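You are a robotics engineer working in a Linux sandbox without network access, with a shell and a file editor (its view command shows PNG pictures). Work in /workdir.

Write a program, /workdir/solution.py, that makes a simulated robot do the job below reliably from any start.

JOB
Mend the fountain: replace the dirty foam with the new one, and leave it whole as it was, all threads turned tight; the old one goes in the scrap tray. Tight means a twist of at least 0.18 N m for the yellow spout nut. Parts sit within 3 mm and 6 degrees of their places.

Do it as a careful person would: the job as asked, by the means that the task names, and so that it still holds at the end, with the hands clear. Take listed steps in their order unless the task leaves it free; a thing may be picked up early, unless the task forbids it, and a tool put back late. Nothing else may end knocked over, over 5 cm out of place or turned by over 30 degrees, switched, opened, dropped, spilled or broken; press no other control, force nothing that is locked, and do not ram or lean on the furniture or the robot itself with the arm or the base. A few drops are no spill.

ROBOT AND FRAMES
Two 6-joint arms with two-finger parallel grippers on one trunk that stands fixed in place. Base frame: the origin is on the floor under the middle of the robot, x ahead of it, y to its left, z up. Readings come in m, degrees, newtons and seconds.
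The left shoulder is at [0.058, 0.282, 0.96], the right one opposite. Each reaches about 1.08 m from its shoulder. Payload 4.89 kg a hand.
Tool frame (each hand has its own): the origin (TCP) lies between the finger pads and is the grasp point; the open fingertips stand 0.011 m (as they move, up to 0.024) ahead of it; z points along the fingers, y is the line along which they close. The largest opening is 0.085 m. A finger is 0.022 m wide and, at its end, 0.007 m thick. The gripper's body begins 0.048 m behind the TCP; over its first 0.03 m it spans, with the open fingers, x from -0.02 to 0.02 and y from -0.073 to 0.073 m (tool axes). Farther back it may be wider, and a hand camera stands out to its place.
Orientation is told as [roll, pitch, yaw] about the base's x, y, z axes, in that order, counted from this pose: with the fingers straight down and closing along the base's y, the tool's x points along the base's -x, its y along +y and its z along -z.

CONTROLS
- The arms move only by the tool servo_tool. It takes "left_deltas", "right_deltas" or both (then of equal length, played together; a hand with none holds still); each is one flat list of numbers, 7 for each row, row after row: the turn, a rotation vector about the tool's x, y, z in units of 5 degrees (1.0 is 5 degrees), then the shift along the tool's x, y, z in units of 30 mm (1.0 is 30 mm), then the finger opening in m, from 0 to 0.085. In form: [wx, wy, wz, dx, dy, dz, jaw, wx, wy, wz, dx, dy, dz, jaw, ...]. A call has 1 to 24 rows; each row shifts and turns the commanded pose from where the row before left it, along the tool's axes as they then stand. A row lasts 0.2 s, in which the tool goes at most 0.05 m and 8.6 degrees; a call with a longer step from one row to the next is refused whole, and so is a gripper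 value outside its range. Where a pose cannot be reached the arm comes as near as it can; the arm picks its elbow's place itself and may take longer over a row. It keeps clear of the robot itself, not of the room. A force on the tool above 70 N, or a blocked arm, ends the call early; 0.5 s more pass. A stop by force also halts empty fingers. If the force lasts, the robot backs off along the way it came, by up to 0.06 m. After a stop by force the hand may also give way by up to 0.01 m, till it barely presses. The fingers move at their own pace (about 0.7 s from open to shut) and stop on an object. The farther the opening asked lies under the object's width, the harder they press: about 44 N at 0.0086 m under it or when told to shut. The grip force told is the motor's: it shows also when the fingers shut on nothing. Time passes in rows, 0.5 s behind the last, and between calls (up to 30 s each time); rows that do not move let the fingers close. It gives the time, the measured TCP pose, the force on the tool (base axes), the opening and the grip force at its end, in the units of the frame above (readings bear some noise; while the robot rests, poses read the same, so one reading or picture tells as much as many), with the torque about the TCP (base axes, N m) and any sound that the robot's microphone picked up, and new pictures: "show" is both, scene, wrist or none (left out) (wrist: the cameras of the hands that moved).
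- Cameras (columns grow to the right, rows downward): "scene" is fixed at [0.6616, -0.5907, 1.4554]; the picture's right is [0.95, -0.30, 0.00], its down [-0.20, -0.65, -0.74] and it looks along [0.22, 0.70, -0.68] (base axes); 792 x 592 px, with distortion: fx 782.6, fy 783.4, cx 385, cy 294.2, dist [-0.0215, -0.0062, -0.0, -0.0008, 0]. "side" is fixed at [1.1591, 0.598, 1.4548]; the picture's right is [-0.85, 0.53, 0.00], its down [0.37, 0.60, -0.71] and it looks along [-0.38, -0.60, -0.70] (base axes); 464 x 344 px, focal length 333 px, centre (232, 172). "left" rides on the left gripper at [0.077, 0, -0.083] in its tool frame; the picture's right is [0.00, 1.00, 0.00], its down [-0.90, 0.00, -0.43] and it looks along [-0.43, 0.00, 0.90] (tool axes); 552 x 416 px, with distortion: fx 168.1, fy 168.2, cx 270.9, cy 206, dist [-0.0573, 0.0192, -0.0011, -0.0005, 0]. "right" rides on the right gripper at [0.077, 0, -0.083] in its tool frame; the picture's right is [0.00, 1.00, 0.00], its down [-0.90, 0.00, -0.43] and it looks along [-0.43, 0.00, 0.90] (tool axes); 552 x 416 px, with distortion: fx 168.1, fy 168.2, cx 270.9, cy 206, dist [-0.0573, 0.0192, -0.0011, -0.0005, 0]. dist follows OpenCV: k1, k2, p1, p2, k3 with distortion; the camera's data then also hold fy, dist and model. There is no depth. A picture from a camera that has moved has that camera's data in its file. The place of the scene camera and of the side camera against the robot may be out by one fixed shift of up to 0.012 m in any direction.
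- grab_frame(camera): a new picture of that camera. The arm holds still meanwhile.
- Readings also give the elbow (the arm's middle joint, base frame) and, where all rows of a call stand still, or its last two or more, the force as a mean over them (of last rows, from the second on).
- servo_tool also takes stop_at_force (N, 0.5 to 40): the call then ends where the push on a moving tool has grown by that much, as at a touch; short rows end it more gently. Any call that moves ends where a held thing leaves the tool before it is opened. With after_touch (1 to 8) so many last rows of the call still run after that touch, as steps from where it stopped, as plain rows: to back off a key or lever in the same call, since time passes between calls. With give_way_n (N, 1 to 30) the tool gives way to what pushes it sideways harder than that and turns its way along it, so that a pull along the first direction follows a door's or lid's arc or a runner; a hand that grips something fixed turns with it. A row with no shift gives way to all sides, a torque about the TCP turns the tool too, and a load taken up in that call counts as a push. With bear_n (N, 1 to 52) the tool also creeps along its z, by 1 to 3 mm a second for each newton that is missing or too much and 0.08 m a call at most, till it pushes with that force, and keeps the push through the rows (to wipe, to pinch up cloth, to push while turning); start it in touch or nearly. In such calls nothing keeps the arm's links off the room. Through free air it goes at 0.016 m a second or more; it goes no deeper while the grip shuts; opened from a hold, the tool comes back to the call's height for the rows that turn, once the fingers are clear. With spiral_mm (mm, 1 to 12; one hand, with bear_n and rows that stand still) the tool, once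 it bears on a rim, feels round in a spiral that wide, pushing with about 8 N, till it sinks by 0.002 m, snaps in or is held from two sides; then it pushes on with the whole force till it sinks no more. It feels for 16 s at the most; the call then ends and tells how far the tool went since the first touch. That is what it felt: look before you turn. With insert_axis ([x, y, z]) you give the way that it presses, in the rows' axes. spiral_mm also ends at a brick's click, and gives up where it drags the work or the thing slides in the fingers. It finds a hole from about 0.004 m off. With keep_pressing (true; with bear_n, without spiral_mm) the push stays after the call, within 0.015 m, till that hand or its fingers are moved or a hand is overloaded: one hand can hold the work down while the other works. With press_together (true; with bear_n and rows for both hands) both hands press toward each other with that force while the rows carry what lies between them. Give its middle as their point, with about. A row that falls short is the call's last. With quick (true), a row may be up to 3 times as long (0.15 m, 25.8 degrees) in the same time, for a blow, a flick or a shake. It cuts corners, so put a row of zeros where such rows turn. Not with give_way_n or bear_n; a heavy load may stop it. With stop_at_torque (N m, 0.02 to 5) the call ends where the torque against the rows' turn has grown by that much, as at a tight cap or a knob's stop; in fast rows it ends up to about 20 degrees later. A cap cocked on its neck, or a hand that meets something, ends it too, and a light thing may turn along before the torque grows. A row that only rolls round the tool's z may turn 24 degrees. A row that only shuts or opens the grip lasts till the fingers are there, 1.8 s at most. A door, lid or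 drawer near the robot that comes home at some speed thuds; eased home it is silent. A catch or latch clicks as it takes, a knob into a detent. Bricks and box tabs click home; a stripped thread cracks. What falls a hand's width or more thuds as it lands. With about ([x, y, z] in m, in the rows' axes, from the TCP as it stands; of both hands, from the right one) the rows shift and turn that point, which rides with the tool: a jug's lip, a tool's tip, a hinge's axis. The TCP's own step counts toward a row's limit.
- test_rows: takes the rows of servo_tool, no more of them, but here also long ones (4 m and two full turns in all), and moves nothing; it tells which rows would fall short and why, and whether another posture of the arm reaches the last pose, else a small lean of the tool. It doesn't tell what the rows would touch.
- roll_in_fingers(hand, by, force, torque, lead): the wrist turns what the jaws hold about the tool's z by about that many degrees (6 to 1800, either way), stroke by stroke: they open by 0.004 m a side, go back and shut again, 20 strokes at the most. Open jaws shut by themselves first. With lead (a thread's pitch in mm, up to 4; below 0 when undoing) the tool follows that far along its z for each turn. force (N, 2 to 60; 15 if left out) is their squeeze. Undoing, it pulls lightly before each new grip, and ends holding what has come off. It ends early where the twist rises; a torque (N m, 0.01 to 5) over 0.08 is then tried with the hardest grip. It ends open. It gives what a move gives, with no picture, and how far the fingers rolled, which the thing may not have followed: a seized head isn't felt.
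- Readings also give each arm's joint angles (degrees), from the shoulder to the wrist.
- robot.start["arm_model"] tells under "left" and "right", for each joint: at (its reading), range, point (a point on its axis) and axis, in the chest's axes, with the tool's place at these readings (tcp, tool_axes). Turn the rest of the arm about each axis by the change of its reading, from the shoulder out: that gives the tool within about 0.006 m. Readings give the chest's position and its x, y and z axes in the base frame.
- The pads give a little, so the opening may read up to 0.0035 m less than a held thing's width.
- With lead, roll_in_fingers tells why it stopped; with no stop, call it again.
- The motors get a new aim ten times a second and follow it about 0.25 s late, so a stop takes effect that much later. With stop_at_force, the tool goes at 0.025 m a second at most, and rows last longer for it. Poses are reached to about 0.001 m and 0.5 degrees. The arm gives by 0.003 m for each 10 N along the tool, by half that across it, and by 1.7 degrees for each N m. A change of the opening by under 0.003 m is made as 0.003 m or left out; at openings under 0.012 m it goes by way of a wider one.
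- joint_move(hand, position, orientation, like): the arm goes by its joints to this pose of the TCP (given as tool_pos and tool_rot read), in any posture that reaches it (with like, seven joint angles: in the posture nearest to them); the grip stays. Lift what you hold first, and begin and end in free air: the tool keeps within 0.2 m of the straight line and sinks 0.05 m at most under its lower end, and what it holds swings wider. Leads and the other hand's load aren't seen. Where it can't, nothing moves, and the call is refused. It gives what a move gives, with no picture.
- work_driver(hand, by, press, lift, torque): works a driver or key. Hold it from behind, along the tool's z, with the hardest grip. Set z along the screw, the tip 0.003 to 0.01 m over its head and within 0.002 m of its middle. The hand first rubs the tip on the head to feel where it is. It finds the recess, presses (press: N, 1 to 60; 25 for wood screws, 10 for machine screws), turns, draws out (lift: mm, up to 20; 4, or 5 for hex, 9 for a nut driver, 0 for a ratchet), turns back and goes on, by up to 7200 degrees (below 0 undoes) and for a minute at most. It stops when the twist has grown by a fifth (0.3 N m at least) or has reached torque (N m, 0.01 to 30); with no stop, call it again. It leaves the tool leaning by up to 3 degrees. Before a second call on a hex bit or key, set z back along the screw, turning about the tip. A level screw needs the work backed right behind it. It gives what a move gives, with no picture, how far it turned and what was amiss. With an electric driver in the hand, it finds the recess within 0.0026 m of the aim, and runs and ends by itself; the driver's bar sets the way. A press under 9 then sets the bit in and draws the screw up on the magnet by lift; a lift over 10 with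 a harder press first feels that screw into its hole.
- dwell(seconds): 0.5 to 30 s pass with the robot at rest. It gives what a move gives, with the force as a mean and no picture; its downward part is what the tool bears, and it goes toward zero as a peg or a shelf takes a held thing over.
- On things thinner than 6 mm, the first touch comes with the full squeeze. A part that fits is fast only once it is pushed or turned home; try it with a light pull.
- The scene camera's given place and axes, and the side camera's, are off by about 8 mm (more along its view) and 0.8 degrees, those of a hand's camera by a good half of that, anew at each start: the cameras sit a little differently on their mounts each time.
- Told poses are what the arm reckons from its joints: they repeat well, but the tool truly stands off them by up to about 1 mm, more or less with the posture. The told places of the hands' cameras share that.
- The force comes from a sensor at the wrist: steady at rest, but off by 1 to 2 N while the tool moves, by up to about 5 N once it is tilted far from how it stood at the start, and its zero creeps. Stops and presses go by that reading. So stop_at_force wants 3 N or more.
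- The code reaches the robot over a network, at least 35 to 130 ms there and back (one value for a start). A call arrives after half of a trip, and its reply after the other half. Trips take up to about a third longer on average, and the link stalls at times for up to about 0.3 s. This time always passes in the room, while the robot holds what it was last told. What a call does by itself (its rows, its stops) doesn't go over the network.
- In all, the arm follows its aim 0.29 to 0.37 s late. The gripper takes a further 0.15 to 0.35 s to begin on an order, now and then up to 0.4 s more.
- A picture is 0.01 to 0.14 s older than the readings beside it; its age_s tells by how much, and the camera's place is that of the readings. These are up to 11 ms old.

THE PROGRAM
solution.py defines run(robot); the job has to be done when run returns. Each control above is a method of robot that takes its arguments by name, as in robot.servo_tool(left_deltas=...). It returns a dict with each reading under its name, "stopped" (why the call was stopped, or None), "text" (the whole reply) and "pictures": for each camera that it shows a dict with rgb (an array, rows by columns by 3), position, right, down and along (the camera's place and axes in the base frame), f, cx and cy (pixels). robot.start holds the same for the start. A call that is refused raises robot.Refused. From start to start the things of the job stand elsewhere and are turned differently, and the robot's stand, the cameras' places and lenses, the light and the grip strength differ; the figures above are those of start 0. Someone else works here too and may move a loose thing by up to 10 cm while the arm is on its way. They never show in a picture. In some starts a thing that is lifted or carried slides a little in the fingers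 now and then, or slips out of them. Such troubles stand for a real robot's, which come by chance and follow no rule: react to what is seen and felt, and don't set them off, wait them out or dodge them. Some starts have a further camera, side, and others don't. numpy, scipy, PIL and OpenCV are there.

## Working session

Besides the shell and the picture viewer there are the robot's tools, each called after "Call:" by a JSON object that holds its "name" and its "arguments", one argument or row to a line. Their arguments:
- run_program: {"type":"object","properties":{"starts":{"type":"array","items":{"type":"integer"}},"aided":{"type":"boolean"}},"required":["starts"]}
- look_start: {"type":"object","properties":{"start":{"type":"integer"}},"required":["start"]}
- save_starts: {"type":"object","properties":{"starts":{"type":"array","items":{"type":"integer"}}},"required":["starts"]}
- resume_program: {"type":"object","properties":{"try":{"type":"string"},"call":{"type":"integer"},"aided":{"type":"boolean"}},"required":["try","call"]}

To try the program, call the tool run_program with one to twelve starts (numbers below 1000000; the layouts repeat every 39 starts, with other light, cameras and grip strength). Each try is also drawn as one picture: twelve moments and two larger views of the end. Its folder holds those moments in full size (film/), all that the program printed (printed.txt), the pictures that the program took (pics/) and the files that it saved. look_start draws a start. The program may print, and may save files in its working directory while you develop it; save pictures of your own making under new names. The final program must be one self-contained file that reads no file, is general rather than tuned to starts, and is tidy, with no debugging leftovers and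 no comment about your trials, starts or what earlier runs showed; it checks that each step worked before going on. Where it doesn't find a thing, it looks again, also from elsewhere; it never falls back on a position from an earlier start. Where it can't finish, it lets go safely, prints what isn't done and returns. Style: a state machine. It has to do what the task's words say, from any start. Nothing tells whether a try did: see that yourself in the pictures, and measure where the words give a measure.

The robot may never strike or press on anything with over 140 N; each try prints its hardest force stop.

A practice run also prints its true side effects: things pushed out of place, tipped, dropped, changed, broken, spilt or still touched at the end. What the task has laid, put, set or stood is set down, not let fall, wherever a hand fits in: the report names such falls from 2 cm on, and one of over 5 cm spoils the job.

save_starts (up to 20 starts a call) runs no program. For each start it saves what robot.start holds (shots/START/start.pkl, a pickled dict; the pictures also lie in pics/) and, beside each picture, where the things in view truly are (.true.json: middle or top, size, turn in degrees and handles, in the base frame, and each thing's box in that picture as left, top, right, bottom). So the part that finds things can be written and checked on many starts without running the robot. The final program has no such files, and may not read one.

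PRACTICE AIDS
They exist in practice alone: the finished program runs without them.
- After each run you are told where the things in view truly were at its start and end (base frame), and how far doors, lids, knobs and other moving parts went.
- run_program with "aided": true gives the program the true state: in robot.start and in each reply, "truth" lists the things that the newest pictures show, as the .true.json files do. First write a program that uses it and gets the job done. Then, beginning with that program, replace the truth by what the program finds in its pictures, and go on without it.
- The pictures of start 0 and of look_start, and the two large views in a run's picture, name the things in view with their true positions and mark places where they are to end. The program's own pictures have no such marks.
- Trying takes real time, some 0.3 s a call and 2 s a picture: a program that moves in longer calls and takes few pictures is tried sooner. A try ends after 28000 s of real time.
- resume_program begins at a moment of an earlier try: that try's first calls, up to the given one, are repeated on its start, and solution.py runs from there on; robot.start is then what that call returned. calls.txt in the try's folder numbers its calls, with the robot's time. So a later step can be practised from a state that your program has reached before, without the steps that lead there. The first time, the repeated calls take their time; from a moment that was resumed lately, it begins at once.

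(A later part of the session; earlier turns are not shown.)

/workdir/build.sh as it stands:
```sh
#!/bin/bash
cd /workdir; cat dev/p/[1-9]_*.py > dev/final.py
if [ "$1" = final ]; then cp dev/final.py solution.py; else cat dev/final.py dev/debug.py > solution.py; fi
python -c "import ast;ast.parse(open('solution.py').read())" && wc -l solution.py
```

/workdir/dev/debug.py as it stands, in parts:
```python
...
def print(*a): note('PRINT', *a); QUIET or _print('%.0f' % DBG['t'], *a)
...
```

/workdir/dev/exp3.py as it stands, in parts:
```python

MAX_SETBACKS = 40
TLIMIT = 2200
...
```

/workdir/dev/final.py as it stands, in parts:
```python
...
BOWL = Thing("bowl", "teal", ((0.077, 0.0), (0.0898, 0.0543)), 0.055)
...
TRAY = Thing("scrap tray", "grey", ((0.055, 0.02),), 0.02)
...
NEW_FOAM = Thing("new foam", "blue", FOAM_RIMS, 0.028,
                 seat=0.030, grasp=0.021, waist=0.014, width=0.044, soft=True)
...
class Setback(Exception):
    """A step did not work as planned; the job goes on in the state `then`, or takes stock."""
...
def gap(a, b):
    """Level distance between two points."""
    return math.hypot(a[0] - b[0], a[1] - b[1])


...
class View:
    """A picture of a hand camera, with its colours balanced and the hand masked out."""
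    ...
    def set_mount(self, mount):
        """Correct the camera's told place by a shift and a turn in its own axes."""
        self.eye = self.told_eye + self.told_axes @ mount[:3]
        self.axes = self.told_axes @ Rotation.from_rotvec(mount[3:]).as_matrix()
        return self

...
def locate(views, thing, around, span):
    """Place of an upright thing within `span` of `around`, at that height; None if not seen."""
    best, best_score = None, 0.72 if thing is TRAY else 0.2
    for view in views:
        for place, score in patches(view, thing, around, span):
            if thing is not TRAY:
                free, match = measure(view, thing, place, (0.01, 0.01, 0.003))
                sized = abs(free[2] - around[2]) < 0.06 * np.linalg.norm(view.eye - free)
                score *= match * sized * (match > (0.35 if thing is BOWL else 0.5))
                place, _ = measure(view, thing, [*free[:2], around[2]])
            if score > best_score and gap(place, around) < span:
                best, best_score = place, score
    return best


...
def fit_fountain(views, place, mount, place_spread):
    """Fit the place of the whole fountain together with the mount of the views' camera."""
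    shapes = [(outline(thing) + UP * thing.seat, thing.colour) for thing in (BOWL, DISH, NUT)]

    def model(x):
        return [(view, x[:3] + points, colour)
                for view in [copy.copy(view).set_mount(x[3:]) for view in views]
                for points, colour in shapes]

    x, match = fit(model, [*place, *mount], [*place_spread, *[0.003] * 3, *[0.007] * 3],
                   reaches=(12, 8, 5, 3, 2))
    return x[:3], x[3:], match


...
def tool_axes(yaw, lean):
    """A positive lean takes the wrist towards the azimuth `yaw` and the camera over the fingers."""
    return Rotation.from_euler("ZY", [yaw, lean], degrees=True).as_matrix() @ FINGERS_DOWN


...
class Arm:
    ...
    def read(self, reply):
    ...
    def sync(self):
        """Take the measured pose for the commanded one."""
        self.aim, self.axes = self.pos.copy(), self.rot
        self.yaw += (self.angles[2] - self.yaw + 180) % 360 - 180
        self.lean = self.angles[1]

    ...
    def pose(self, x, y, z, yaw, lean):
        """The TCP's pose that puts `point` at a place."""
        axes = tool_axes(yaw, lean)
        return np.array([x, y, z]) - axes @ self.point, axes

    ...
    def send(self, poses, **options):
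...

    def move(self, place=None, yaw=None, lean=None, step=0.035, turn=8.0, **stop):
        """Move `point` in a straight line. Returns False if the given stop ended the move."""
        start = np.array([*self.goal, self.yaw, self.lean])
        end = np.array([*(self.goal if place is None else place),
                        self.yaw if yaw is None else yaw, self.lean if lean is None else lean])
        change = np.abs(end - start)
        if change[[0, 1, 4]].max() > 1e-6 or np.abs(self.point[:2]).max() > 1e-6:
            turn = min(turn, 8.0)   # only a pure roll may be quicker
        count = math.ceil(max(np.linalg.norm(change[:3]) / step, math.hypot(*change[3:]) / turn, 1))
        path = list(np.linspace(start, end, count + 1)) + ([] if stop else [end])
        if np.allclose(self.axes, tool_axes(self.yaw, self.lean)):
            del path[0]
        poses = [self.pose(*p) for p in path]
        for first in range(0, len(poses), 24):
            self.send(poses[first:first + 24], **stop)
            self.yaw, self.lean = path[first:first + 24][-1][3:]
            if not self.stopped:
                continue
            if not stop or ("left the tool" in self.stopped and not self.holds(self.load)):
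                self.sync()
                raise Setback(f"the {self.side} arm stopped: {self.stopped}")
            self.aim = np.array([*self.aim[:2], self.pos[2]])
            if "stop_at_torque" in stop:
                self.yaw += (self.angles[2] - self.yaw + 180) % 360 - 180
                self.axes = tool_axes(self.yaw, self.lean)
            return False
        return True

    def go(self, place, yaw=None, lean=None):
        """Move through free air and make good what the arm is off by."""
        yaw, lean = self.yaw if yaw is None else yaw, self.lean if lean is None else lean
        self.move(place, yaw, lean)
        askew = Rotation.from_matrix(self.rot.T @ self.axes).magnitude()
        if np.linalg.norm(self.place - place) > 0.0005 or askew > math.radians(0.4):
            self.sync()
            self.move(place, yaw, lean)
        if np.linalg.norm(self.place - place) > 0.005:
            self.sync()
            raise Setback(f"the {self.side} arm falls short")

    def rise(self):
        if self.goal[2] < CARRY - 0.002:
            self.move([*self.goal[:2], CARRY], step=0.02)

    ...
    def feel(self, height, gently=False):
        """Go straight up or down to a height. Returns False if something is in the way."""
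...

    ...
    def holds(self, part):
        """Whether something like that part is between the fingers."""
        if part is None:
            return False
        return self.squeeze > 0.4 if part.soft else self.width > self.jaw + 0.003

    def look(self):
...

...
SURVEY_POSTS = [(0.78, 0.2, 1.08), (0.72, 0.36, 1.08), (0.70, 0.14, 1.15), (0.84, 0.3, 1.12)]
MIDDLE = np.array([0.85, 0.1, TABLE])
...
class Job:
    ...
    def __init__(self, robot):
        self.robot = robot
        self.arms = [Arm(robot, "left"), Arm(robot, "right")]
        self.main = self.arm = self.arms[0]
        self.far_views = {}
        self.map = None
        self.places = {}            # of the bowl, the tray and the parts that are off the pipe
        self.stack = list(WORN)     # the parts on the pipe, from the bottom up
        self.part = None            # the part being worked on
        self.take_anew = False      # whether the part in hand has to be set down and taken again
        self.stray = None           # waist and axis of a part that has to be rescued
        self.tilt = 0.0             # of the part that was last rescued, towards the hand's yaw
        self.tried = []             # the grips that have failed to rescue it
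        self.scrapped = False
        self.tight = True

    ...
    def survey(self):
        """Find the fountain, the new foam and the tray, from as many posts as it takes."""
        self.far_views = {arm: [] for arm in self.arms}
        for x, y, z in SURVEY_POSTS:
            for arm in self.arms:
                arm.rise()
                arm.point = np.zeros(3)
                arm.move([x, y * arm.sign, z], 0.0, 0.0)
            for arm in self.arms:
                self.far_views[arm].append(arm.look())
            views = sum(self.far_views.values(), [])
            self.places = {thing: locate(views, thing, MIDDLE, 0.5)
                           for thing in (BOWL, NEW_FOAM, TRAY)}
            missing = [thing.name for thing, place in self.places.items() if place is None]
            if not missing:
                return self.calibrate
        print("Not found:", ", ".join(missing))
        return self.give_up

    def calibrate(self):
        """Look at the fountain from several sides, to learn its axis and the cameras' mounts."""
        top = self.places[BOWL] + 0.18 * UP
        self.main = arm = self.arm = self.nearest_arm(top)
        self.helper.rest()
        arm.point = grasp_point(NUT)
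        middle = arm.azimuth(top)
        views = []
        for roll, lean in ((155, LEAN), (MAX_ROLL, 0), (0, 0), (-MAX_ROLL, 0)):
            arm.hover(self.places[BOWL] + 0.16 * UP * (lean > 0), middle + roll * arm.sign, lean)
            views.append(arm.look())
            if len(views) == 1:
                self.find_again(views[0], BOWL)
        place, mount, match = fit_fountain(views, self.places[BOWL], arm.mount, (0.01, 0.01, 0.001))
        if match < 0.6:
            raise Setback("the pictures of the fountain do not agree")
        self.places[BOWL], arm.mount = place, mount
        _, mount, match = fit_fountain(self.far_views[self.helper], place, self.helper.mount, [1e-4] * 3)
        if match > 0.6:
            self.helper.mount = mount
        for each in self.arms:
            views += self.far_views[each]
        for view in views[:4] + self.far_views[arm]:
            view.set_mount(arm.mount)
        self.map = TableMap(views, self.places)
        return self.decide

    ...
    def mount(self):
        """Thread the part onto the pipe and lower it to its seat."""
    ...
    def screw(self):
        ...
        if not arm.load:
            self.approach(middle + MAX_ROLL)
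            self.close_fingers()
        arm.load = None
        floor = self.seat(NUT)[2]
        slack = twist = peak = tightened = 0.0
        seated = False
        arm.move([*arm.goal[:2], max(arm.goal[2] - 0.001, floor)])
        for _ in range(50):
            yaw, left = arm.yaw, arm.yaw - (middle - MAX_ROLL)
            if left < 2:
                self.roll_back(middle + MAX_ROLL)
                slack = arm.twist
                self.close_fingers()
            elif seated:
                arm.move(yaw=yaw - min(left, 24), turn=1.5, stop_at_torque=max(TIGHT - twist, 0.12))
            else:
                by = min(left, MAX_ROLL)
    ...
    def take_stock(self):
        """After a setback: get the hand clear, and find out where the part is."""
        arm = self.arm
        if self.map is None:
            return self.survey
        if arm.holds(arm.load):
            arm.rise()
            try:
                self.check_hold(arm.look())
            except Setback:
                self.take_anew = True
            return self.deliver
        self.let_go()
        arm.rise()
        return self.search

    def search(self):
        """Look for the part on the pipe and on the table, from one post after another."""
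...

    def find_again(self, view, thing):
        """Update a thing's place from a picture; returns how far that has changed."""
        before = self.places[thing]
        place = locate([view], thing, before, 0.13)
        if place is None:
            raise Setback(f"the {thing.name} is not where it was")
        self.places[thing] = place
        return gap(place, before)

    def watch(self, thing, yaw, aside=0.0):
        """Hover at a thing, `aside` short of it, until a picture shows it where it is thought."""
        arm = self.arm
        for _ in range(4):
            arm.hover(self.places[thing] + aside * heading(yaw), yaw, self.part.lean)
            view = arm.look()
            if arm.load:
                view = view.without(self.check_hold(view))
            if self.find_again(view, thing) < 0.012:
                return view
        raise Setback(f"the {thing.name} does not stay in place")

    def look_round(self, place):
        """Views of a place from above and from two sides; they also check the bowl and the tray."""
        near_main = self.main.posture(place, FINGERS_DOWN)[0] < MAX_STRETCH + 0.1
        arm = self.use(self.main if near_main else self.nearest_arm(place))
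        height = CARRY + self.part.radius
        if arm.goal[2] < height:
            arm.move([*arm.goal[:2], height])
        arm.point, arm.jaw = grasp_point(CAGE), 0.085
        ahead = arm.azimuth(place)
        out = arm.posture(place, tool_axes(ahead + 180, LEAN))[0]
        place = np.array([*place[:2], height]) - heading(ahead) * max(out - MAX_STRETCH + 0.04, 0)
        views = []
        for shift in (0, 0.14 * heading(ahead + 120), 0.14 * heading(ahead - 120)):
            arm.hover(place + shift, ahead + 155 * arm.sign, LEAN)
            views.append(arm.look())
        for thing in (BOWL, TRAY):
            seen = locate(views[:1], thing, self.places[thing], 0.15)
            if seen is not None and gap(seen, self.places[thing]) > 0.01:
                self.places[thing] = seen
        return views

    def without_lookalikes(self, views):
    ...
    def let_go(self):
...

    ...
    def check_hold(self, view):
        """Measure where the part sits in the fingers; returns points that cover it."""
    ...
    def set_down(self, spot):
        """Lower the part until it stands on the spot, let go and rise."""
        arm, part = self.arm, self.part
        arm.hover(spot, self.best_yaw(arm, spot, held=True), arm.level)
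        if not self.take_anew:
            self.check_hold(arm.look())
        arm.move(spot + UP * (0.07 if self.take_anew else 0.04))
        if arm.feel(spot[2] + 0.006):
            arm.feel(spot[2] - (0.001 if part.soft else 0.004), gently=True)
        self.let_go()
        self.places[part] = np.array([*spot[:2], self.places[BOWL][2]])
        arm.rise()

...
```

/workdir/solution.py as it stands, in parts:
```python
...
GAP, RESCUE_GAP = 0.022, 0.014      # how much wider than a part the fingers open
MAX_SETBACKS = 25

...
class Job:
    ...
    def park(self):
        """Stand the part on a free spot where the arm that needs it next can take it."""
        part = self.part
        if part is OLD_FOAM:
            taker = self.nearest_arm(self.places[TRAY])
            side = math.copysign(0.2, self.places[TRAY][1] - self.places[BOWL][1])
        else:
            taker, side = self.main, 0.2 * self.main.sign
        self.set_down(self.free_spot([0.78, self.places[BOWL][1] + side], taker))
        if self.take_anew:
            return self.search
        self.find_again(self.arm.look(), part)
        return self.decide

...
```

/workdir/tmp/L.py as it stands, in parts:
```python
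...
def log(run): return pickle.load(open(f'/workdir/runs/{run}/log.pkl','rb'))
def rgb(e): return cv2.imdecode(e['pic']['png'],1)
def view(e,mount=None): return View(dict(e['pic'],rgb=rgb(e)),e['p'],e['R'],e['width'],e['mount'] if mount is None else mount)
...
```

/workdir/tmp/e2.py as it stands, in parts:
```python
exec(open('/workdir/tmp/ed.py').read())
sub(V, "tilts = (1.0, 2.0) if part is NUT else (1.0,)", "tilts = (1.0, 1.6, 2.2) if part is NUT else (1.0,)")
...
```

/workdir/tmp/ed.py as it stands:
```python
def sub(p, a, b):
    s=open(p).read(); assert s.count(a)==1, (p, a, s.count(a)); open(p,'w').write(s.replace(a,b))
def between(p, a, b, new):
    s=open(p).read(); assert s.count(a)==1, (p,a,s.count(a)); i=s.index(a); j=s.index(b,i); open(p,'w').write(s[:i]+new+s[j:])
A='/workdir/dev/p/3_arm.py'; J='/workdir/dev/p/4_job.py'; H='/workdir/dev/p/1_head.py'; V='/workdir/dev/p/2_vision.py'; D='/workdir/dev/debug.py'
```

```bash
cd /workdir/runs && cat 0{16,17,22,24}_*/trace.txt | python -c "
import sys,re,numpy as np
H=[];E=[]
for l in sys.stdin:
    m=re.search(r' w ([\d.]+) ([\d.]+) ',l)
    if m:
        w,f=float(m[1]),float(m[2])
        if 0.0355<w<0.0402 and f<8: H.append((w,f))
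        if w>0.055 and f<3: E.append(f)
H=np.array(H);E=np.array(E)
print(len(H),np.histogram(H[:,1],[0,.15,.25,.35,.45,.55,.75,1,1.5,2,3,8])[0]); print(len(E),np.histogram(E,[0,.15,.25,.35,.45,.55,.75,1,3])[0])
for w in np.unique(H[:,0].round(3)): s=H[H[:,0].round(3)==w,1]; print(w,len(s),np.percentile(s,[0,5,50,95]))
"; grep -n 'STATE\|Tz' 024_start3033/trace.txt | grep -A70 'STATE screw' | cut -c1-130 | sed 's/  */ /g' | tail -32
```

```text
1148 [  4   0   2   5   3  23  57 454 456 139   5]
2940 [2757  179    4    0    0    0    0    0]
0.036 17 [1.2  1.36 2.1  3.02]
0.037 185 [0.  1.1 1.7 2.4]
0.038 800 [0.  0.9 1.4 2.1]
0.039 135 [0.3 0.6 1.3 2. ]
0.04 11 [0.4  0.6  1.1  2.15]
437: 597.6 #321 . l at [890.7, 183.2, 855.8] yaw -6.8 F [0.8, 2.3, 0.2] Tz 0.02 w 0.0296 37.2 
438: 599.9 #322 . l at [890.7, 183.1, 855.5] yaw -69.0 F [0.2, 0.8, 0.5] Tz -0.16 w 0.0296 37.3 stopped in row 9 (left hand): th
439: 601.1 #323 . l at [890.7, 183.1, 855.5] yaw -69.3 F [-0.8, -1.1, 0.8] Tz -0.16 w 0.0296 37.5 stopped in row 3 (left hand): 
440: 602.2 #324 . l at [890.7, 183.1, 855.5] yaw -70.4 F [-0.5, -0.6, -0.1] Tz -0.17 w 0.0296 36.8 stopped in row 3 (left hand):
441: 603.3 #325 . l at [890.7, 183.1, 855.5] yaw -70.9 F [-0.6, -0.4, -0.6] Tz -0.17 w 0.0296 36.8 stopped in row 3 (left hand):
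442: 604.4 #326 . l at [890.7, 183.1, 855.5] yaw -71.6 F [-0.5, -0.7, -0.3] Tz -0.19 w 0.0296 37.1 stopped in row 3 (left hand):
443: 605.5 #327 . l at [890.7, 183.1, 855.5] yaw -72.4 F [-0.3, -0.5, -0.2] Tz -0.21 w 0.0296 36.9 stopped in row 3 (left hand):
444: 606.6 #328 . l at [890.7, 183.1, 855.5] yaw -72.6 F [0.0, -1.1, 0.5] Tz -0.21 w 0.0296 37.3 stopped in row 3 (left hand): t
445: 607.7 #329 . l at [890.7, 183.1, 855.5] yaw -73.1 F [0.0, -1.0, 0.3] Tz -0.2 w 0.0296 37.2 stopped in row 3 (left hand): th
446: 608.8 #330 . l at [890.7, 183.1, 855.5] yaw -73.6 F [-0.4, -0.8, 0.1] Tz -0.22 w 0.0296 37.8 stopped in row 3 (left hand): 
447: 609.8 #331 . l at [890.7, 183.1, 855.5] yaw -73.8 F [-0.1, -1.4, 0.2] Tz -0.21 w 0.0296 37.6 stopped in row 3 (left hand): 
448: 610.9 #332 . l at [890.7, 183.1, 855.5] yaw -74.4 F [0.1, -1.5, 0.1] Tz -0.22 w 0.0296 37.2 stopped in row 3 (left hand): t
449: 611.9 #333 . l at [890.7, 183.1, 855.5] yaw -75.1 F [-0.2, -1.7, 0.1] Tz -0.24 w 0.0296 37.7 stopped in row 3 (left hand): 
450: 613.0 #334 . l at [890.7, 183.1, 855.5] yaw -75.2 F [-0.2, -1.4, 0.5] Tz -0.24 w 0.0296 37.1 stopped in row 3 (left hand): 
451: 614.1 #335 . l at [890.7, 183.1, 855.5] yaw -75.6 F [0.0, -1.7, 0.3] Tz -0.25 w 0.0296 37.1 stopped in row 3 (left hand): t
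452: 615.2 #336 . l at [890.7, 183.1, 855.5] yaw -76.1 F [0.0, 0.2, -0.1] Tz -0.21 w 0.0296 36.8 stopped in row 3 (left hand): t
453: 616.3 #337 . l at [890.7, 183.1, 855.5] yaw -76.6 F [0.0, 0.1, -0.4] Tz -0.25 w 0.0296 36.9 stopped in row 3 (left hand): t
454: 617.4 #338 . l at [890.7, 183.1, 855.5] yaw -77.1 F [0.7, 0.1, 0.1] Tz -0.25 w 0.0296 37.7 stopped in row 3 (left hand): th
455: 618.4 #339 . l at [890.7, 183.0, 855.5] yaw -77.9 F [0.3, 0.5, -0.2] Tz -0.25 w 0.0296 37.3 stopped in row 3 (left hand): t
456: 619.5 #340 . l at [890.7, 183.1, 855.5] yaw -78.4 F [-1.3, -2.3, 0.3] Tz -0.29 w 0.0296 37.4 stopped in row 3 (left hand): 
457: 620.6 #341 . l at [890.7, 183.1, 855.5] yaw -78.6 F [-2.6, -3.2, 1.0] Tz -0.29 w 0.0296 37.5 stopped in row 3 (left hand): 
458: 621.7 #342 . l at [890.7, 183.1, 855.5] yaw -79.2 F [-0.2, -0.5, -0.1] Tz -0.24 w 0.0296 37.3 stopped in row 3 (left hand):
459: 622.8 #343 . l at [890.7, 183.1, 855.5] yaw -79.7 F [-2.0, -2.1, -0.1] Tz -0.31 w 0.0296 37.1 stopped in row 3 (left hand):
460: 623.8 #344 . l at [890.8, 183.1, 855.5] yaw -80.4 F [-1.9, -2.0, 0.8] Tz -0.31 w 0.0296 37.6 stopped in row 3 (left hand): 
461: 624.9 #345 . l at [890.8, 183.1, 855.5] yaw -80.9 F [-1.8, -0.7, 1.0] Tz -0.32 w 0.0296 37.7 stopped in row 3 (left hand): 
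462: 626.0 #346 . l at [890.7, 183.1, 855.5] yaw -81.4 F [-0.8, -0.5, -0.2] Tz -0.31 w 0.0296 36.9 stopped in row 3 (left hand):
463: 627.1 #347 . l at [890.7, 183.1, 855.5] yaw -82.0 F [-0.2, -0.3, 0.3] Tz -0.29 w 0.0291 37.2 stopped in row 3 (left hand): 
464: 628.2 #348 . l at [890.7, 183.0, 855.5] yaw -82.7 F [0.0, 0.1, -0.5] Tz -0.33 w 0.0291 37.2 stopped in row 3 (left hand): t
465: 629.8 #349 . l at [890.7, 183.1, 855.5] yaw -81.7 F [-0.5, -1.0, -0.6] Tz 0.0 w 0.0464 0.2 
468: 631.4 #351 . l at [890.6, 182.9, 894.2] yaw -81.7 F [-1.2, -1.0, -0.2] Tz 0.0 w 0.0464 0.1 
469: 631.4 #351 STATE finish spout nut left
470: 635.6 #352 . l at [445.5, 493.6, 1048.0] yaw 0.9 F [0.0, -0.6, -0.8] Tz -0.02 w 0.0464 0.0 
```

```bash
cd /workdir/runs && for d in 0{17,22,24}_*; do awk '/STATE screw/{f=1;n=0;s=0} f&&/Tz/{n++; if($0~/stopped in row/)s++; for(i=1;i<=NF;i++) if($i=="Tz"&&$(i+1)<m) m=$(i+1)} /STATE finish/{printf "%d/%d/%.2f ", n, s, m; exit}' $d/trace.txt; done; echo; grep 'locate bowl\|STATE \(un\)*screw' 024_start3033/trace.txt | cut -c1-80; grep -A40 'STATE screw' 024_start3033/trace.txt | cut -c1-130 | sed 's/  */ /g' | head -24;  grep -A70 'STATE screw' 024_start3014/trace.txt | cut -c1-130 | sed 's/  */ /g' | tail -16
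```

```text
58/23/-0.33 60/25/-0.34 61/26/-0.31 53/18/-0.30 61/26/-0.34 66/31/-0.26 57/22/-0.30 59/24/-0.32 50/15/-0.32 55/20/-0.28 63/28/-0.36 59/24/-0.28 60/25/-0.31 61/26/-0.31 68/28/-0.32 66/31/-0.32 60/25/-0.33 59/24/-0.33 57/22/-0.31 63/28/-0.32 62/27/-0.30 60/25/-0.31 62/27/-0.33 62/27/-0.33 59/24/-0.32 68/28/-0.26 66/31/-0.31 59/24/-0.29 56/21/-0.32 62/27/-0.29 60/25/-0.32 
   5.4 #4   locate bowl [890.2, 177.8, 740.0] 
  16.7 #7   locate bowl [893.6, 184.5, 740.0] 
  32.5 #15 STATE unscrew spout nut left
  35.8 #18   locate bowl [891.8, 181.7, 739.4] 
 151.0 #75   locate bowl [892.3, 181.5, 739.4] 
 180.7 #92   locate bowl [892.5, 181.7, 739.4] 
 212.3 #110   locate bowl [892.6, 181.5, 739.4] 
 245.2 #128   locate bowl [892.5, 181.8, 739.4] 
 305.3 #166   locate bowl [892.3, 181.9, 739.4] 
 342.4 #189   locate bowl [892.4, 181.8, 739.4] 
 379.3 #212   locate bowl [892.2, 181.6, 739.4] 
 418.6 #237   locate bowl [892.0, 182.0, 739.4] 
 455.0 #261   locate bowl [892.1, 181.8, 739.4] 
 491.3 #288 STATE screw spout nut left
 491.3 #288 STATE screw spout nut left
 492.5 #289 . l at [891.1, 182.0, 864.3] yaw 155.1 F [3.6, -2.8, 1.3] Tz 0.03 w 0.0296 37.2 
 497.5 #290 . l at [891.7, 180.9, 864.0] yaw -6.7 F [4.6, -5.7, 1.5] Tz 0.04 w 0.0296 37.1 
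 502.5 #291 . l at [889.6, 183.8, 863.0] yaw -168.8 F [-3.8, 2.9, 2.5] Tz 0.02 w 0.0296 37.5 
 504.1 #292 . l at [890.5, 182.5, 862.1] yaw -168.9 F [-1.3, -0.9, -0.1] Tz 0.0 w 0.0464 0.1 
 505.4 #293 . l at [891.1, 182.6, 862.1] yaw -168.9 F [-1.0, -0.8, 0.0] Tz -0.01 w 0.0464 0.1 
 509.4 #294 . l at [890.7, 182.6, 862.6] yaw 155.2 F [-0.5, -1.5, -0.5] Tz 0.0 w 0.0464 0.0 
 510.8 #295 . l at [890.9, 183.6, 862.6] yaw 155.2 F [0.1, 1.3, 0.4] Tz -0.02 w 0.0296 30.0 
 515.6 #296 . l at [890.9, 183.7, 862.0] yaw -6.8 F [0.2, 2.0, -0.2] Tz 0.03 w 0.0296 30.5 
 520.0 #297 . l at [891.0, 183.6, 861.3] yaw -168.7 F [0.7, 1.7, -0.1] Tz 0.05 w 0.0296 30.4 
 521.4 #298 . l at [890.8, 182.5, 861.4] yaw -168.7 F [-0.5, -1.0, -0.5] Tz 0.02 w 0.0456 0.0 
 525.4 #299 . l at [890.9, 182.6, 861.6] yaw 155.0 F [-0.5, -1.0, 0.0] Tz 0.01 w 0.0456 0.0 
 527.0 #300 . l at [891.1, 183.6, 861.6] yaw 155.0 F [0.8, 1.7, 0.5] Tz -0.02 w 0.0296 30.3 
 531.8 #301 . l at [890.3, 183.5, 861.0] yaw -7.0 F [0.1, 2.3, 0.1] Tz 0.03 w 0.0296 29.8 
 536.2 #302 . l at [891.2, 183.6, 860.3] yaw -169.2 F [0.2, 2.0, 0.6] Tz 0.01 w 0.0296 30.0 
 537.6 #303 . l at [891.1, 182.6, 860.3] yaw -168.7 F [-0.5, -0.4, 0.2] Tz 0.0 w 0.0456 0.1 
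 541.6 #304 . l at [890.9, 182.6, 859.7] yaw 154.9 F [-0.8, -0.7, 0.2] Tz -0.02 w 0.0456 0.0 
 543.8 #305 . l at [891.1, 183.4, 859.7] yaw 154.9 F [4.5, 1.3, 0.2] Tz -0.02 w 0.0296 37.4 
 549.0 #306 . l at [890.2, 183.7, 859.1] yaw -7.2 F [-0.6, 1.8, -0.1] Tz 0.01 w 0.0296 37.6 
 553.4 #307 . l at [891.4, 183.5, 858.6] yaw -169.0 F [0.2, 1.8, 0.4] Tz 0.03 w 0.0296 37.6 
 554.8 #308 . l at [891.1, 182.5, 858.5] yaw -169.0 F [-0.8, -0.8, 0.3] Tz -0.01 w 0.0464 0.1 
 558.8 #309 . l at [890.6, 182.7, 859.1] yaw 155.2 F [0.3, -0.4, -1.0] Tz -0.02 w 0.0464 0.1 
 560.4 #310 . l at [890.7, 183.7, 859.3] yaw 155.1 F [0.9, 1.8, -0.3] Tz 0.0 w 0.0296 30.0 
 564.8 #311 . l at [890.8, 183.4, 858.4] yaw -6.8 F [0.7, 2.3, -0.6] Tz 0.02 w 0.0296 29.8 
 571.7 #307 . l at [920.7, 221.3, 855.6] yaw -69.6 F [-1.5, 0.8, 1.1] Tz -0.25 w 0.0297 31.7 stopped in row 3 (left hand): the t
 572.8 #308 . l at [920.7, 221.3, 855.6] yaw -70.1 F [-0.1, 2.0, 0.5] Tz -0.22 w 0.0297 31.7 stopped in row 3 (left hand): the t
 573.9 #309 . l at [920.8, 221.3, 855.6] yaw -70.6 F [-0.4, 1.3, 0.8] Tz -0.23 w 0.0297 31.7 stopped in row 3 (left hand): the t
 575.0 #310 . l at [920.8, 221.3, 855.6] yaw -71.2 F [0.3, 0.0, 0.3] Tz -0.26 w 0.0297 31.6 stopped in row 3 (left hand): the to
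 576.1 #311 . l at [920.8, 221.4, 855.6] yaw -71.8 F [-0.8, 0.7, 0.9] Tz -0.29 w 0.0297 31.1 stopped in row 3 (left hand): the t
 577.2 #312 . l at [920.7, 221.4, 855.6] yaw -72.3 F [1.1, 1.8, 0.2] Tz -0.27 w 0.0297 31.7 stopped in row 3 (left hand): the to
 578.3 #313 . l at [920.8, 221.4, 855.6] yaw -72.7 F [-0.1, 1.5, 0.2] Tz -0.29 w 0.0297 31.2 stopped in row 3 (left hand): the t
 579.4 #314 . l at [920.8, 221.3, 855.6] yaw -73.3 F [0.5, 1.3, 0.3] Tz -0.23 w 0.0297 31.3 stopped in row 3 (left hand): the to
 580.5 #315 . l at [920.7, 221.4, 855.6] yaw -73.9 F [0.9, 1.7, -0.1] Tz -0.31 w 0.0297 31.4 stopped in row 3 (left hand): the t
 581.9 #316 . l at [920.7, 221.3, 855.7] yaw -73.3 F [0.5, 0.7, 0.0] Tz 0.01 w 0.0456 0.0 
 581.9 #317 look 51
 581.9 #317 measure spout nut moved [-0.1, -0.0, 0.4] match 0.90
 583.4 #318 . l at [920.8, 220.9, 894.4] yaw -73.3 F [0.0, 0.8, 0.2] Tz -0.01 w 0.0456 0.1 
 583.4 #318 STATE finish spout nut left
 587.8 #319 . l at [446.7, 494.4, 1050.8] yaw 0.8 F [0.0, 1.0, 0.4] Tz 0.0 w 0.0456 0.0 
 587.8 #319 PRINT The fountain is whole and tight, and the dirty foam is in the tray.
```

```bash
cd /workdir && cat > tmp/e3.py <<'EOF'
exec(open('/workdir/tmp/ed.py').read())
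sub(V, '''        self.eye = self.told_eye + self.told_axes @ mount[:3]
''', '''        self.doubt = 0.0 if mount.any() else 0.025     # how far off the place may still be
        self.eye = self.told_eye + self.told_axes @ mount[:3]
''')
sub(V, "sized = abs(free[2] - around[2]) < 0.06 * np.linalg.norm(view.eye - free)",
       "sized = abs(free[2] - around[2]) < 0.06 * np.linalg.norm(view.eye - free) + view.doubt")
sub(V, '''[*place_spread, *[0.003] * 3, *[0.007] * 3],
                   reaches=(12, 8, 5, 3, 2))''', '''[*place_spread, 0.003, 0.003, 0.007, *[0.007] * 3],
                   reaches=(14, 10, 7, 5, 3, 2))''')
between(A, '    def move(self, place=None', '    def go(self', '''    def follow(self, end, step, turn, stop):
        """Send the rows of a straight line to `end`: x, y and z of `point`, yaw and lean."""
        start = np.array([*self.goal, self.yaw, self.lean])
        change = np.abs(end - start)
        if change[[0, 1, 4]].max() > 1e-6 or np.abs(self.point[:2]).max() > 1e-6:
            turn = min(turn, 8.0)   # only a pure roll may be quicker
        count = math.ceil(max(np.linalg.norm(change[:3]) / step, math.hypot(*change[3:]) / turn, 1))
        path = list(np.linspace(start, end, count + 1)) + ([] if stop else [end])
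        if np.allclose(self.axes, tool_axes(self.yaw, self.lean)):
            del path[0]
        for first in range(0, len(path), 24):
            rows = path[first:first + 24]
            self.send([self.pose(*row) for row in rows], **stop)
            self.yaw, self.lean = rows[-1][3:]
            if self.stopped:
                return self.stopped
        return None

    def move(self, place=None, yaw=None, lean=None, step=0.035, turn=8.0, **stop):
        """Move `point` in a straight line. Returns False if the given stop ended the move."""
        end = np.array([*(self.goal if place is None else place),
                        self.yaw if yaw is None else yaw, self.lean if lean is None else lean])
        for _ in range(6):
            why = self.follow(end, step, turn, stop)
            if not why:
                return True
            if stop and "left the tool" not in why:
                self.aim = np.array([*self.aim[:2], self.pos[2]])
                if "stop_at_torque" in stop:
                    self.yaw += (self.angles[2] - self.yaw + 180) % 360 - 180
                    self.axes = tool_axes(self.yaw, self.lean)
                return False
            self.sync()
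            if "left the tool" not in why or (self.load and not self.holds(self.load)):
                break   # else the fingers still feel it, and the move goes on
        raise Setback(f"the {self.side} arm stopped: {why}")

''')
sub(A, '''        return self.squeeze > 0.4 if part.soft else self.width > self.jaw + 0.003
''', '''        if part.soft and self.squeeze <= 0.4:   # foam presses so lightly that this bears a check
            self.read(self.robot.dwell(seconds=0.5))
        return self.squeeze > 0.4 if part.soft else self.width > self.jaw + 0.003
''')
sub(J, '''        for x, y, z in SURVEY_POSTS:
            for arm in self.arms:
''', '''        for _ in SURVEY_POSTS:
            x, y, z = next(self.posts)
            for arm in self.arms:
''')
sub(J, '''        self.far_views = {}
''', '''        self.posts = itertools.cycle(SURVEY_POSTS)
        self.far_views = {}
''')
sub(J, '''            if len(views) == 1:
                self.find_again(views[0], BOWL)
''', '''            if lean > 0:
                self.notice(views[0], BOWL)
''')
sub(J, '''        for thing in (BOWL, TRAY):
            seen = locate(views[:1], thing, self.places[thing], 0.15)
            if seen is not None and gap(seen, self.places[thing]) > 0.01:
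                self.places[thing] = seen
        return views
''', '''        for thing in (BOWL, TRAY):
            self.notice(views[0], thing, beyond=0.01)
        return views
''')
sub(J, '''    def find_again(self, view, thing):
''', '''    def notice(self, view, thing, beyond=0.0):
        """Update a thing's place if a picture happens to show it elsewhere."""
        place = locate([view], thing, self.places[thing], 0.15)
        if place is not None and gap(place, self.places[thing]) > beyond:
            self.places[thing] = place

    def find_again(self, view, thing):
''')
sub(J, '''        if arm.holds(arm.load):
            arm.rise()
            try:
                self.check_hold(arm.look())
            except Setback:
                self.take_anew = True
            return self.deliver
        self.let_go()
''', '''        if arm.load:
            arm.rise()
            try:
                self.check_hold(arm.look())
                return self.deliver
            except Setback:
                self.take_anew = True
            if arm.holds(arm.load):
                return self.deliver
        self.let_go()
''')
sub(J, '''        if arm.feel(spot[2] + 0.006):
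            arm.feel(spot[2] - (0.001 if part.soft else 0.004), gently=True)
''', '''        arm.feel(spot[2] + 0.006)
        arm.feel(spot[2] - (0.001 if part.soft else 0.004), gently=True)
''')
sub(J, "for _ in range(50):\n            yaw, left", "for _ in range(90):\n            yaw, left")
EOF
python tmp/e3.py && ./build.sh && cat > tmp/calib.py <<'EOF'
exec(open('/workdir/tmp/L.py').read())
import os
rng=np.random.default_rng(int(sys.argv[1]))
for run in sorted(os.listdir('/workdir/runs')):
    if run[:3] not in sys.argv[2].split(','): continue
    L=log(run); sv=[e for e in L[:8] if 'survey' in e['tag']]; cv=[e for e in L[:12] if 'calibrate' in e['tag']]
    if len(cv)<4 or len(sv)!=2: continue
    main=cv[0]['cam']; true={c:next((e['mount'] for e in L[::-1] if e['cam']==c and e['mount'].any()),None) for c in ('left','right')}
    end=L[len(sv)+4]['places']
    want={c:np.array([*rng.normal(0,0.005,2),rng.choice([-1,1])*rng.uniform(0.015,0.026),*rng.normal(0,0.011,3)]) for c in true}
    def mk(e):
        p=dict(e['pic'],rgb=rgb(e)); m=true[e['cam']] if true[e['cam']] is not None else np.zeros(6); w=want[e['cam']]
        ax=np.array([p['right'],p['down'],p['along']]).T; eye=p['position']+ax@m[:3]; ax=ax@Rotation.from_rotvec(m[3:]).as_matrix()
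        ax=ax@Rotation.from_rotvec(-w[3:]).as_matrix(); p.update(position=eye-ax@w[:3],right=ax[:,0],down=ax[:,1],along=ax[:,2])
        return View(p,e['p'],e['R'],e['width'],np.zeros(6))
    S=[mk(e) for e in sv]; C=[mk(e) for e in cv[:4]]
    pl={t:locate(S,t,MIDDLE,0.5) for t in (BOWL,NEW_FOAM,TRAY)}
    o=[None if v is None else round(gap(v,end[t.name])*1000) for t,v in pl.items()]
    if pl[BOWL] is None: print(run,o); continue
    b=locate(C[:1],BOWL,pl[BOWL],0.15); o.append(None if b is None else round(gap(b,end['bowl'])*1000))
    p,m,match=fit_fountain(C,pl[BOWL] if b is None else b,np.zeros(6),(0.01,0.01,0.001))
    h=[v for v,e in zip(S,sv) if e['cam']!=main]; hc='left' if main=='right' else 'right'
    _,hm,hmatch=fit_fountain(h,p,np.zeros(6),[1e-4]*3)
    print(run[4:],o,'z%.0f'%(want[main][2]*1000),((p-end['bowl'])*1000).round(1),((m-want[main])*1000).round(1),'%.2f'%match,'| helper',((hm-want[hc])*1000).round(0) if true[hc] is not None else '','%.2f'%hmatch)
EOF
cd tmp && (python calib.py 1 024 > c1.txt & python calib.py 2 022,017 > c2.txt; wait; cat c1.txt c2.txt)
```

```text
1396 solution.py
start3001 [7, 14, 12, 15] z-25 [ 0.   0.  -0.1] [ 0.  -0.2  0.1 -0.7 -0.1  0.7] 0.81 | helper [ 0. -2.  0. -1. -0.  5.] 0.73
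start3014 [1, 6, 14, 12] z-16 [-0. -0.  0.] [-0.1  0.1 -0.   0.6  0.7 -0.6] 0.81 | helper  0.69
start3027 [11, 19, 4, 10] z26 [0.  0.  0.1] [ 0.4  0.2 -0.1  1.1 -1.8  2.4] 0.85 | helper [ 0. -8. -1. -6. -2. 16.] 0.75
start3033 [8, 10, 14, 6] z22 [-0.  -0.  -0.1] [-0.1  0.1  0.1  0.5 -0.   3. ] 0.81 | helper  0.77
start3046 [7, 15, 16, 15] z-16 [ 0.  0. -0.] [ 0.1  0.   0.   0.2 -0.4  0.4] 0.85 | helper [ 1. -2.  0. -1. -0.  4.] 0.76
start3059 [18, 13, 4, 9] z24 [-0. -0. -0.] [-0.2  0.3  0.1  1.6  0.7  0.1] 0.82 | helper  0.77
start3062 [17, 7, 9, 21] z-18 [ 0.  -0.  -0.1] [-0.1 -0.1  0.  -0.4  0.4  0.3] 0.87 | helper [-1. -1. -1. -2. -1.  1.] 0.76
start3075 [20, 17, 12, 9] z18 [-0. -0. -0.] [-0.1 -0.1  0.  -0.3  0.8 -0.6] 0.85 | helper [-1.  3.  1.  3.  2. -5.] 0.74
start3088 [22, 13, 9, 9] z17 [-0.  0.  0.] [ 0.1  0.2 -0.1  0.6 -0.6  0.5] 0.83 | helper [ 0. -2. -3. -5. -5.  1.] 0.78
start3090 [4, 15, 9, 7] z21 [0. 0. 0.] [ 0.3  0.1  0.   0.4 -1.7  5.1] 0.84 | helper [ 0. -6. -1. -1. -1. 17.] 0.76
start3103 [10, 22, 12, 16] z-24 [0. 0. 0.] [ 0.1  0.  -0.  -0.  -0.5  2.5] 0.86 | helper [ -1.   6.   1.   2.   2. -11.] 0.76
start17 [14, 9, 9, 12] z-16 [ 0.   0.  -0.1] [ 0.2 -0.2  0.1 -0.8 -1.   1.7] 0.86 | helper  0.76
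start18 [6, 26, 9, 18] z-26 [ 0.  0. -0.] [ 0.2 -0.   0.1 -0.1 -0.9  1.9] 0.85 | helper  0.77
start20 [21, 25, 34, 12] z16 [-0.  -0.   0.1] [-0.5  0.1 -0.   0.2  2.   0.5] 0.83 | helper [ 1. -2.  0.  0. -1.  7.] 0.75
start21 [10, 7, 6, 18] z-24 [-0.   0.   0.1] [-0.1  0.  -0.1  0.1  0.5 -1.5] 0.85 | helper [ 2. -7. -3. -5. -7. 19.] 0.77
start22 [12, 8, 12, 13] z-26 [ 0.  -0.  -0.1] [-0.  -0.2  0.1 -0.6  0.1 -0. ] 0.85 | helper [ 0. -0.  1. -1.  1.  0.] 0.75
start23 [12, 10, 25, 4] z22 [-0.   0.   0.2] [ 0.3  0.3 -0.1  1.2 -1.6  2.6] 0.85 | helper [-1.  3.  2.  1.  6. -8.] 0.78
start25 [22, 17, 14, 7] z25 [-0.  0.  0.] [ 0.1 -0.  -0.  -0.1 -0.5  1.5] 0.85 | helper [ 0. -1.  0. -2.  1.  1.] 0.77
start26 [9, 1, 16, 2] z19 [-0.  0.  0.] [-0.1  0.  -0.   0.2  0.2 -0.1] 0.84 | helper [ 0.  4.  2.  6.  2. -3.] 0.76
start27 [17, 9, 29, 9] z21 [-0.   0.  -0.1] [ 0.4 -0.1  0.  -0.3 -2.3  5.3] 0.82 | helper [ 1.  2.  2.  7.  0. -2.] 0.81
start28 [17, 17, 20, 14] z18 [ 0. -0. -0.] [-0.  -0.   0.  -0.1  0.  -0.5] 0.85 | helper [-2. -5.  5. -5.  9.  7.] 0.75
start29 [12, 9, 16, 9] z23 [-0. -0.  0.] [-0.1  0.1 -0.   0.3  0.4 -0.2] 0.87 | helper  0.76
start30 [17, 22, 23, 11] z26 [0. 0. 0.] [ 0.2  0.  -0.   0.3 -1.   1.9] 0.86 | helper  0.74
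start1002 [16, 14, 9, 2] z17 [0. 0. 0.] [-0.   0.1 -0.   0.3  0.2  0.1] 0.78 | helper [ -1.   6.   1.   5.   5. -17.] 0.78
start1017 [6, 10, 11, 4] z25 [-0.  -0.   0.2] [ 0.1  0.5 -0.2  2.  -0.5 -0.2] 0.68 | helper [-3. -2. -2. -1.  8. -9.] 0.70
start1709 [2, 22, 20, 1] z24 [0.  0.1 0.1] [ 0.2 -0.2 -0.2 -1.3 -1.2  2. ] 0.84 | helper [-1.  3.  1. -1.  4. -9.] 0.73
start1810 [4, 17, 12, 13] z-18 [-0. -0.  0.] [-0.2 -0.1 -0.  -0.6  1.2 -1.5] 0.87 | helper [ 1. -8. -4. -2. -8. 15.] 0.70
start1911 [9, 13, 12, 4] z18 [-0. -0.  0.] [-0.1 -0.  -0.  -0.2  0.6 -2.3] 0.87 | helper [ 1. -4. -3. -0. -9. 15.] 0.74
start2025 [17, 15, 31, 10] z17 [ 0.  -0.   0.1] [ 0.3  0.  -0.1 -0.1 -1.1 -1.8] 0.78 | helper  0.66
start2027 [6, 13, 12, 8] z19 [0. 0. 0.] [-0.   0.  -0.   0.  -0.1  1.2] 0.81 | helper  0.75
start2028 [5, 12, 8, 4] z20 [-0.   0.   0.1] [ 0.2  0.2 -0.2  0.8 -1.1  1.7] 0.86 | helper [ 1. -1. -1. -2. -3.  2.] 0.72
start2033 [13, 16, 20, 5] z22 [0. 0. 0.] [ 0.   0.  -0.   0.2 -0.   1.4] 0.83 | helper  0.73
```

```bash
cd /workdir && cat > tmp/e4.py <<'EOF'
exec(open('/workdir/tmp/ed.py').read())
sub(J, '''        if self.take_anew:
            return self.search
''', '''        if self.take_anew:
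            raise Setback(f"the {part.name} has to be taken anew", then=self.search)
''')
sub(J, "MAX_SETBACKS = 25", "MAX_SETBACKS = 30")
EOF
python tmp/e4.py && ./build.sh && cd tmp && python mock.py 0 3 7 36 | cut -c1-200; cd .. && ./build.sh && sed -i 's/^MAX_SETBACKS = 40/MAX_SETBACKS = 60/' dev/exp3.py && cat dev/exp3.py >> solution.py
```

```text
1396 solution.py
0 t537 299 D0.748 cpu1.8 l:spou(0.79 0.26) l:dish(0.74 0.36) l:cart(0.88 0.30) l:cage(0.88 0.42) l:dirt(0.76 -0.13) r:dirt(0.92 -0.16) The fountain is whole and tight, and the
3 t522 287 D0.791 cpu1.4 r:spou(0.73 -0.16) r:dish(0.73 -0.34) r:cart(0.71 0.09) r:cage(0.82 0.15) r:dirt(0.92 -0.26) The fountain is whole and tight, and the
7 t536 299 D0.807 cpu1.6 l:spou(0.79 0.33) l:dish(0.74 0.23) l:cart(0.74 0.42) l:cage(0.88 0.38) l:dirt(0.79 -0.13) r:dirt(0.96 -0.11) The fountain is whole and tight, and the
36 t539 300 D0.795 cpu1.7 l:spou(0.79 0.21) l:dish(0.74 0.32) l:cart(0.71 0.14) l:cage(0.88 0.26) l:dirt(0.74 -0.31) r:dirt(0.92 -0.26) The fountain is whole and tight, and the
1396 solution.py
```

Call:
{"name": "run_program", "arguments": {
  "starts": [0,3,5,7,9,11],
  "aided": true
}}

```text
start 0: the program ran to its end; ended at 800 s after 391 calls; force stops 0; side effects: none; picture: runs/025_start0/film.png
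truly, at the start (base frame, m): dog fountain bowl middle [0.757, 0.059, 0.806], turned -96.0 degrees; new foam middle [0.934, 0.197, 0.754], turned 178.0 degrees; white strainer cage middle [0.757, 0.059, 0.787], turned -96.0 degrees; cream drinking dish middle [0.757, 0.059, 0.842], turned -96.0 degrees; yellow spout nut middle [0.757, 0.059, 0.872], turned -96.0 degrees; dirty foam middle [0.757, 0.059, 0.784], turned -96.0 degrees; scrap tray top [0.915, -0.16, 0.744], turned -90.0 degrees
truly, at the end (base frame, m): dog fountain bowl middle [0.757, 0.059, 0.806], turned -96.0 degrees; new foam middle [0.934, 0.197, 0.754], turned 178.0 degrees; white strainer cage middle [0.798, 0.405, 0.757], turned -106.0 degrees; black carbon cartridge middle [0.713, 0.327, 0.751], turned -112.0 degrees; cream drinking dish middle [0.899, 0.298, 0.755], turned -74.0 degrees; yellow spout nut middle [0.785, 0.256, 0.755], turned -111.0 degrees; dirty foam middle [0.914, -0.159, 0.758], turned -158.0 degrees; scrap tray top [0.915, -0.16, 0.744], turned -90.0 degrees; scrap tray middle [0.915, -0.16, 0.75], turned -90.0 degrees

start 3: the program ran to its end; ended at 1150 s after 523 calls; force stops 0; side effects: none; picture: runs/025_start3/film.png
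truly, at the start (base frame, m): dog fountain bowl middle [0.842, -0.029, 0.806], turned -118.0 degrees; new foam middle [0.8, -0.242, 0.754], turned -8.0 degrees; white strainer cage middle [0.842, -0.029, 0.787], turned -118.0 degrees; black carbon cartridge middle [0.842, -0.029, 0.816], turned -118.0 degrees; cream drinking dish middle [0.842, -0.029, 0.842], turned -118.0 degrees; yellow spout nut middle [0.842, -0.029, 0.872], turned -118.0 degrees; dirty foam middle [0.842, -0.029, 0.784], turned -118.0 degrees; scrap tray top [0.915, -0.26, 0.744], turned -90.0 degrees
truly, at the end (base frame, m): dog fountain bowl middle [0.842, -0.029, 0.806], turned -118.0 degrees; new foam middle [0.8, -0.242, 0.754], turned -8.0 degrees; white strainer cage middle [0.966, -0.465, 0.767], turned 103.0 degrees; black carbon cartridge middle [0.86, -0.419, 0.751], turned 7.0 degrees; cream drinking dish middle [0.724, -0.346, 0.755], turned 160.0 degrees; yellow spout nut middle [0.732, -0.167, 0.755], turned -34.0 degrees; dirty foam middle [0.916, -0.261, 0.758], turned -97.0 degrees; scrap tray top [0.915, -0.26, 0.744], turned -90.0 degrees; scrap tray middle [0.915, -0.26, 0.75], turned -90.0 degrees; leaflet middle [1.119, -0.053, 0.873], turned -94.0 degrees

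start 5: the program ran to its end; ended at 632 s after 351 calls; force stops 0; side effects: none; picture: runs/025_start5/film.png
truly, at the start (base frame, m): dog fountain bowl middle [0.887, 0.234, 0.806], turned -88.0 degrees; new foam middle [0.85, 0.011, 0.754], turned 49.0 degrees; white strainer cage middle [0.887, 0.234, 0.787], turned -88.0 degrees; black carbon cartridge middle [0.887, 0.234, 0.816], turned -88.0 degrees; cream drinking dish middle [0.887, 0.234, 0.842], turned -88.0 degrees; yellow spout nut middle [0.887, 0.234, 0.872], turned -88.0 degrees; dirty foam middle [0.887, 0.234, 0.784], turned -88.0 degrees; scrap tray top [0.915, -0.11, 0.744], turned -90.0 degrees
truly, at the end (base frame, m): dog fountain bowl middle [0.887, 0.234, 0.806], turned -88.0 degrees; new foam middle [0.85, 0.011, 0.754], turned 49.0 degrees; white strainer cage middle [0.801, 0.54, 0.757], turned -96.0 degrees; black carbon cartridge middle [0.748, 0.437, 0.751], turned 4.0 degrees; cream drinking dish middle [0.999, 0.261, 0.787], turned -88.0 degrees; yellow spout nut middle [0.857, 0.444, 0.755], turned 23.0 degrees; dirty foam middle [0.916, -0.11, 0.758], turned -54.0 degrees; scrap tray top [0.915, -0.11, 0.744], turned -90.0 degrees; scrap tray middle [0.915, -0.11, 0.75], turned -90.0 degrees; leaflet middle [1.127, 0.271, 0.873], turned -85.0 degrees

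start 7: the program ran to its end; ended at 2208 s after 1217 calls; force stops 0; side effects: none; picture: runs/025_start7/film.png
truly, at the start (base frame, m): dog fountain bowl middle [0.901, 0.127, 0.806], turned -77.0 degrees; new foam middle [0.786, -0.028, 0.754], turned -132.0 degrees; white strainer cage middle [0.901, 0.127, 0.787], turned -77.0 degrees; black carbon cartridge middle [0.901, 0.127, 0.816], turned -77.0 degrees; cream drinking dish middle [0.901, 0.127, 0.842], turned -77.0 degrees; yellow spout nut middle [0.901, 0.127, 0.872], turned -77.0 degrees; dirty foam middle [0.901, 0.127, 0.784], turned -77.0 degrees; scrap tray top [0.965, -0.11, 0.744], turned -90.0 degrees
truly, at the end (base frame, m): dog fountain bowl middle [0.901, 0.127, 0.806], turned -77.0 degrees; new foam middle [0.786, -0.028, 0.754], turned -132.0 degrees; white strainer cage middle [0.901, 0.127, 0.787], turned -76.0 degrees; black carbon cartridge middle [0.882, 0.337, 0.751], turned -47.0 degrees; cream drinking dish middle [0.847, 0.092, 0.797], turned -49.0 degrees; yellow spout nut middle [0.787, 0.33, 0.755], turned 141.0 degrees; dirty foam middle [0.901, 0.127, 0.784], turned -77.0 degrees; scrap tray top [0.965, -0.11, 0.744], turned -90.0 degrees

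start 9: the program ran to its end; ended at 627 s after 309 calls; force stops 0; side effects: none; picture: runs/025_start9/film.png
truly, at the start (base frame, m): dog fountain bowl middle [0.895, 0.11, 0.806], turned -131.0 degrees; new foam middle [0.751, -0.088, 0.754], turned -64.0 degrees; white strainer cage middle [0.895, 0.11, 0.787], turned -131.0 degrees; black carbon cartridge middle [0.895, 0.11, 0.816], turned -131.0 degrees; cream drinking dish middle [0.895, 0.11, 0.842], turned -131.0 degrees; yellow spout nut middle [0.895, 0.11, 0.872], turned -131.0 degrees; dirty foam middle [0.895, 0.11, 0.784], turned -131.0 degrees; scrap tray top [0.965, -0.21, 0.744], turned -90.0 degrees
truly, at the end (base frame, m): dog fountain bowl middle [0.895, 0.11, 0.806], turned -131.0 degrees; new foam middle [0.751, -0.088, 0.754], turned -64.0 degrees; white strainer cage middle [0.786, -0.194, 0.757], turned 174.0 degrees; black carbon cartridge middle [0.788, 0.309, 0.751], turned 147.0 degrees; cream drinking dish middle [0.98, -0.011, 0.755], turned -127.0 degrees; yellow spout nut middle [0.833, 0.213, 0.755], turned -37.0 degrees; dirty foam middle [0.967, -0.21, 0.758], turned 71.0 degrees; scrap tray top [0.965, -0.21, 0.744], turned -90.0 degrees; scrap tray middle [0.965, -0.21, 0.75], turned -90.0 degrees; leaflet middle [1.154, 0.098, 0.873], turned -90.0 degrees

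start 11: the program ran to its end; ended at 481 s after 256 calls; force stops 0; side effects: none; picture: runs/025_start11/film.png
truly, at the start (base frame, m): dog fountain bowl middle [0.921, 0.222, 0.806], turned -82.0 degrees; new foam middle [0.78, 0.138, 0.754], turned -6.0 degrees; white strainer cage middle [0.921, 0.222, 0.787], turned -82.0 degrees; black carbon cartridge middle [0.921, 0.222, 0.816], turned -82.0 degrees; cream drinking dish middle [0.921, 0.222, 0.842], turned -82.0 degrees; yellow spout nut middle [0.921, 0.222, 0.872], turned -82.0 degrees; dirty foam middle [0.921, 0.222, 0.784], turned -82.0 degrees; scrap tray top [0.858, 0.028, 0.744], turned -92.0 degrees; scrap tray middle [0.858, 0.028, 0.75], turned -92.0 degrees
truly, at the end (base frame, m): dog fountain bowl middle [0.921, 0.222, 0.806], turned -82.0 degrees; new foam middle [0.78, 0.138, 0.754], turned -6.0 degrees; white strainer cage middle [0.901, 0.505, 0.757], turned -69.0 degrees; black carbon cartridge middle [0.774, 0.528, 0.751], turned -23.0 degrees; cream drinking dish middle [0.771, 0.345, 0.755], turned -37.0 degrees; yellow spout nut middle [0.84, 0.441, 0.755], turned 17.0 degrees; dirty foam middle [0.858, 0.028, 0.758], turned -106.0 degrees; scrap tray top [0.858, 0.028, 0.744], turned -92.0 degrees; scrap tray middle [0.858, 0.028, 0.75], turned -92.0 degrees; leaflet middle [1.148, 0.292, 0.873], turned -88.0 degrees
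```

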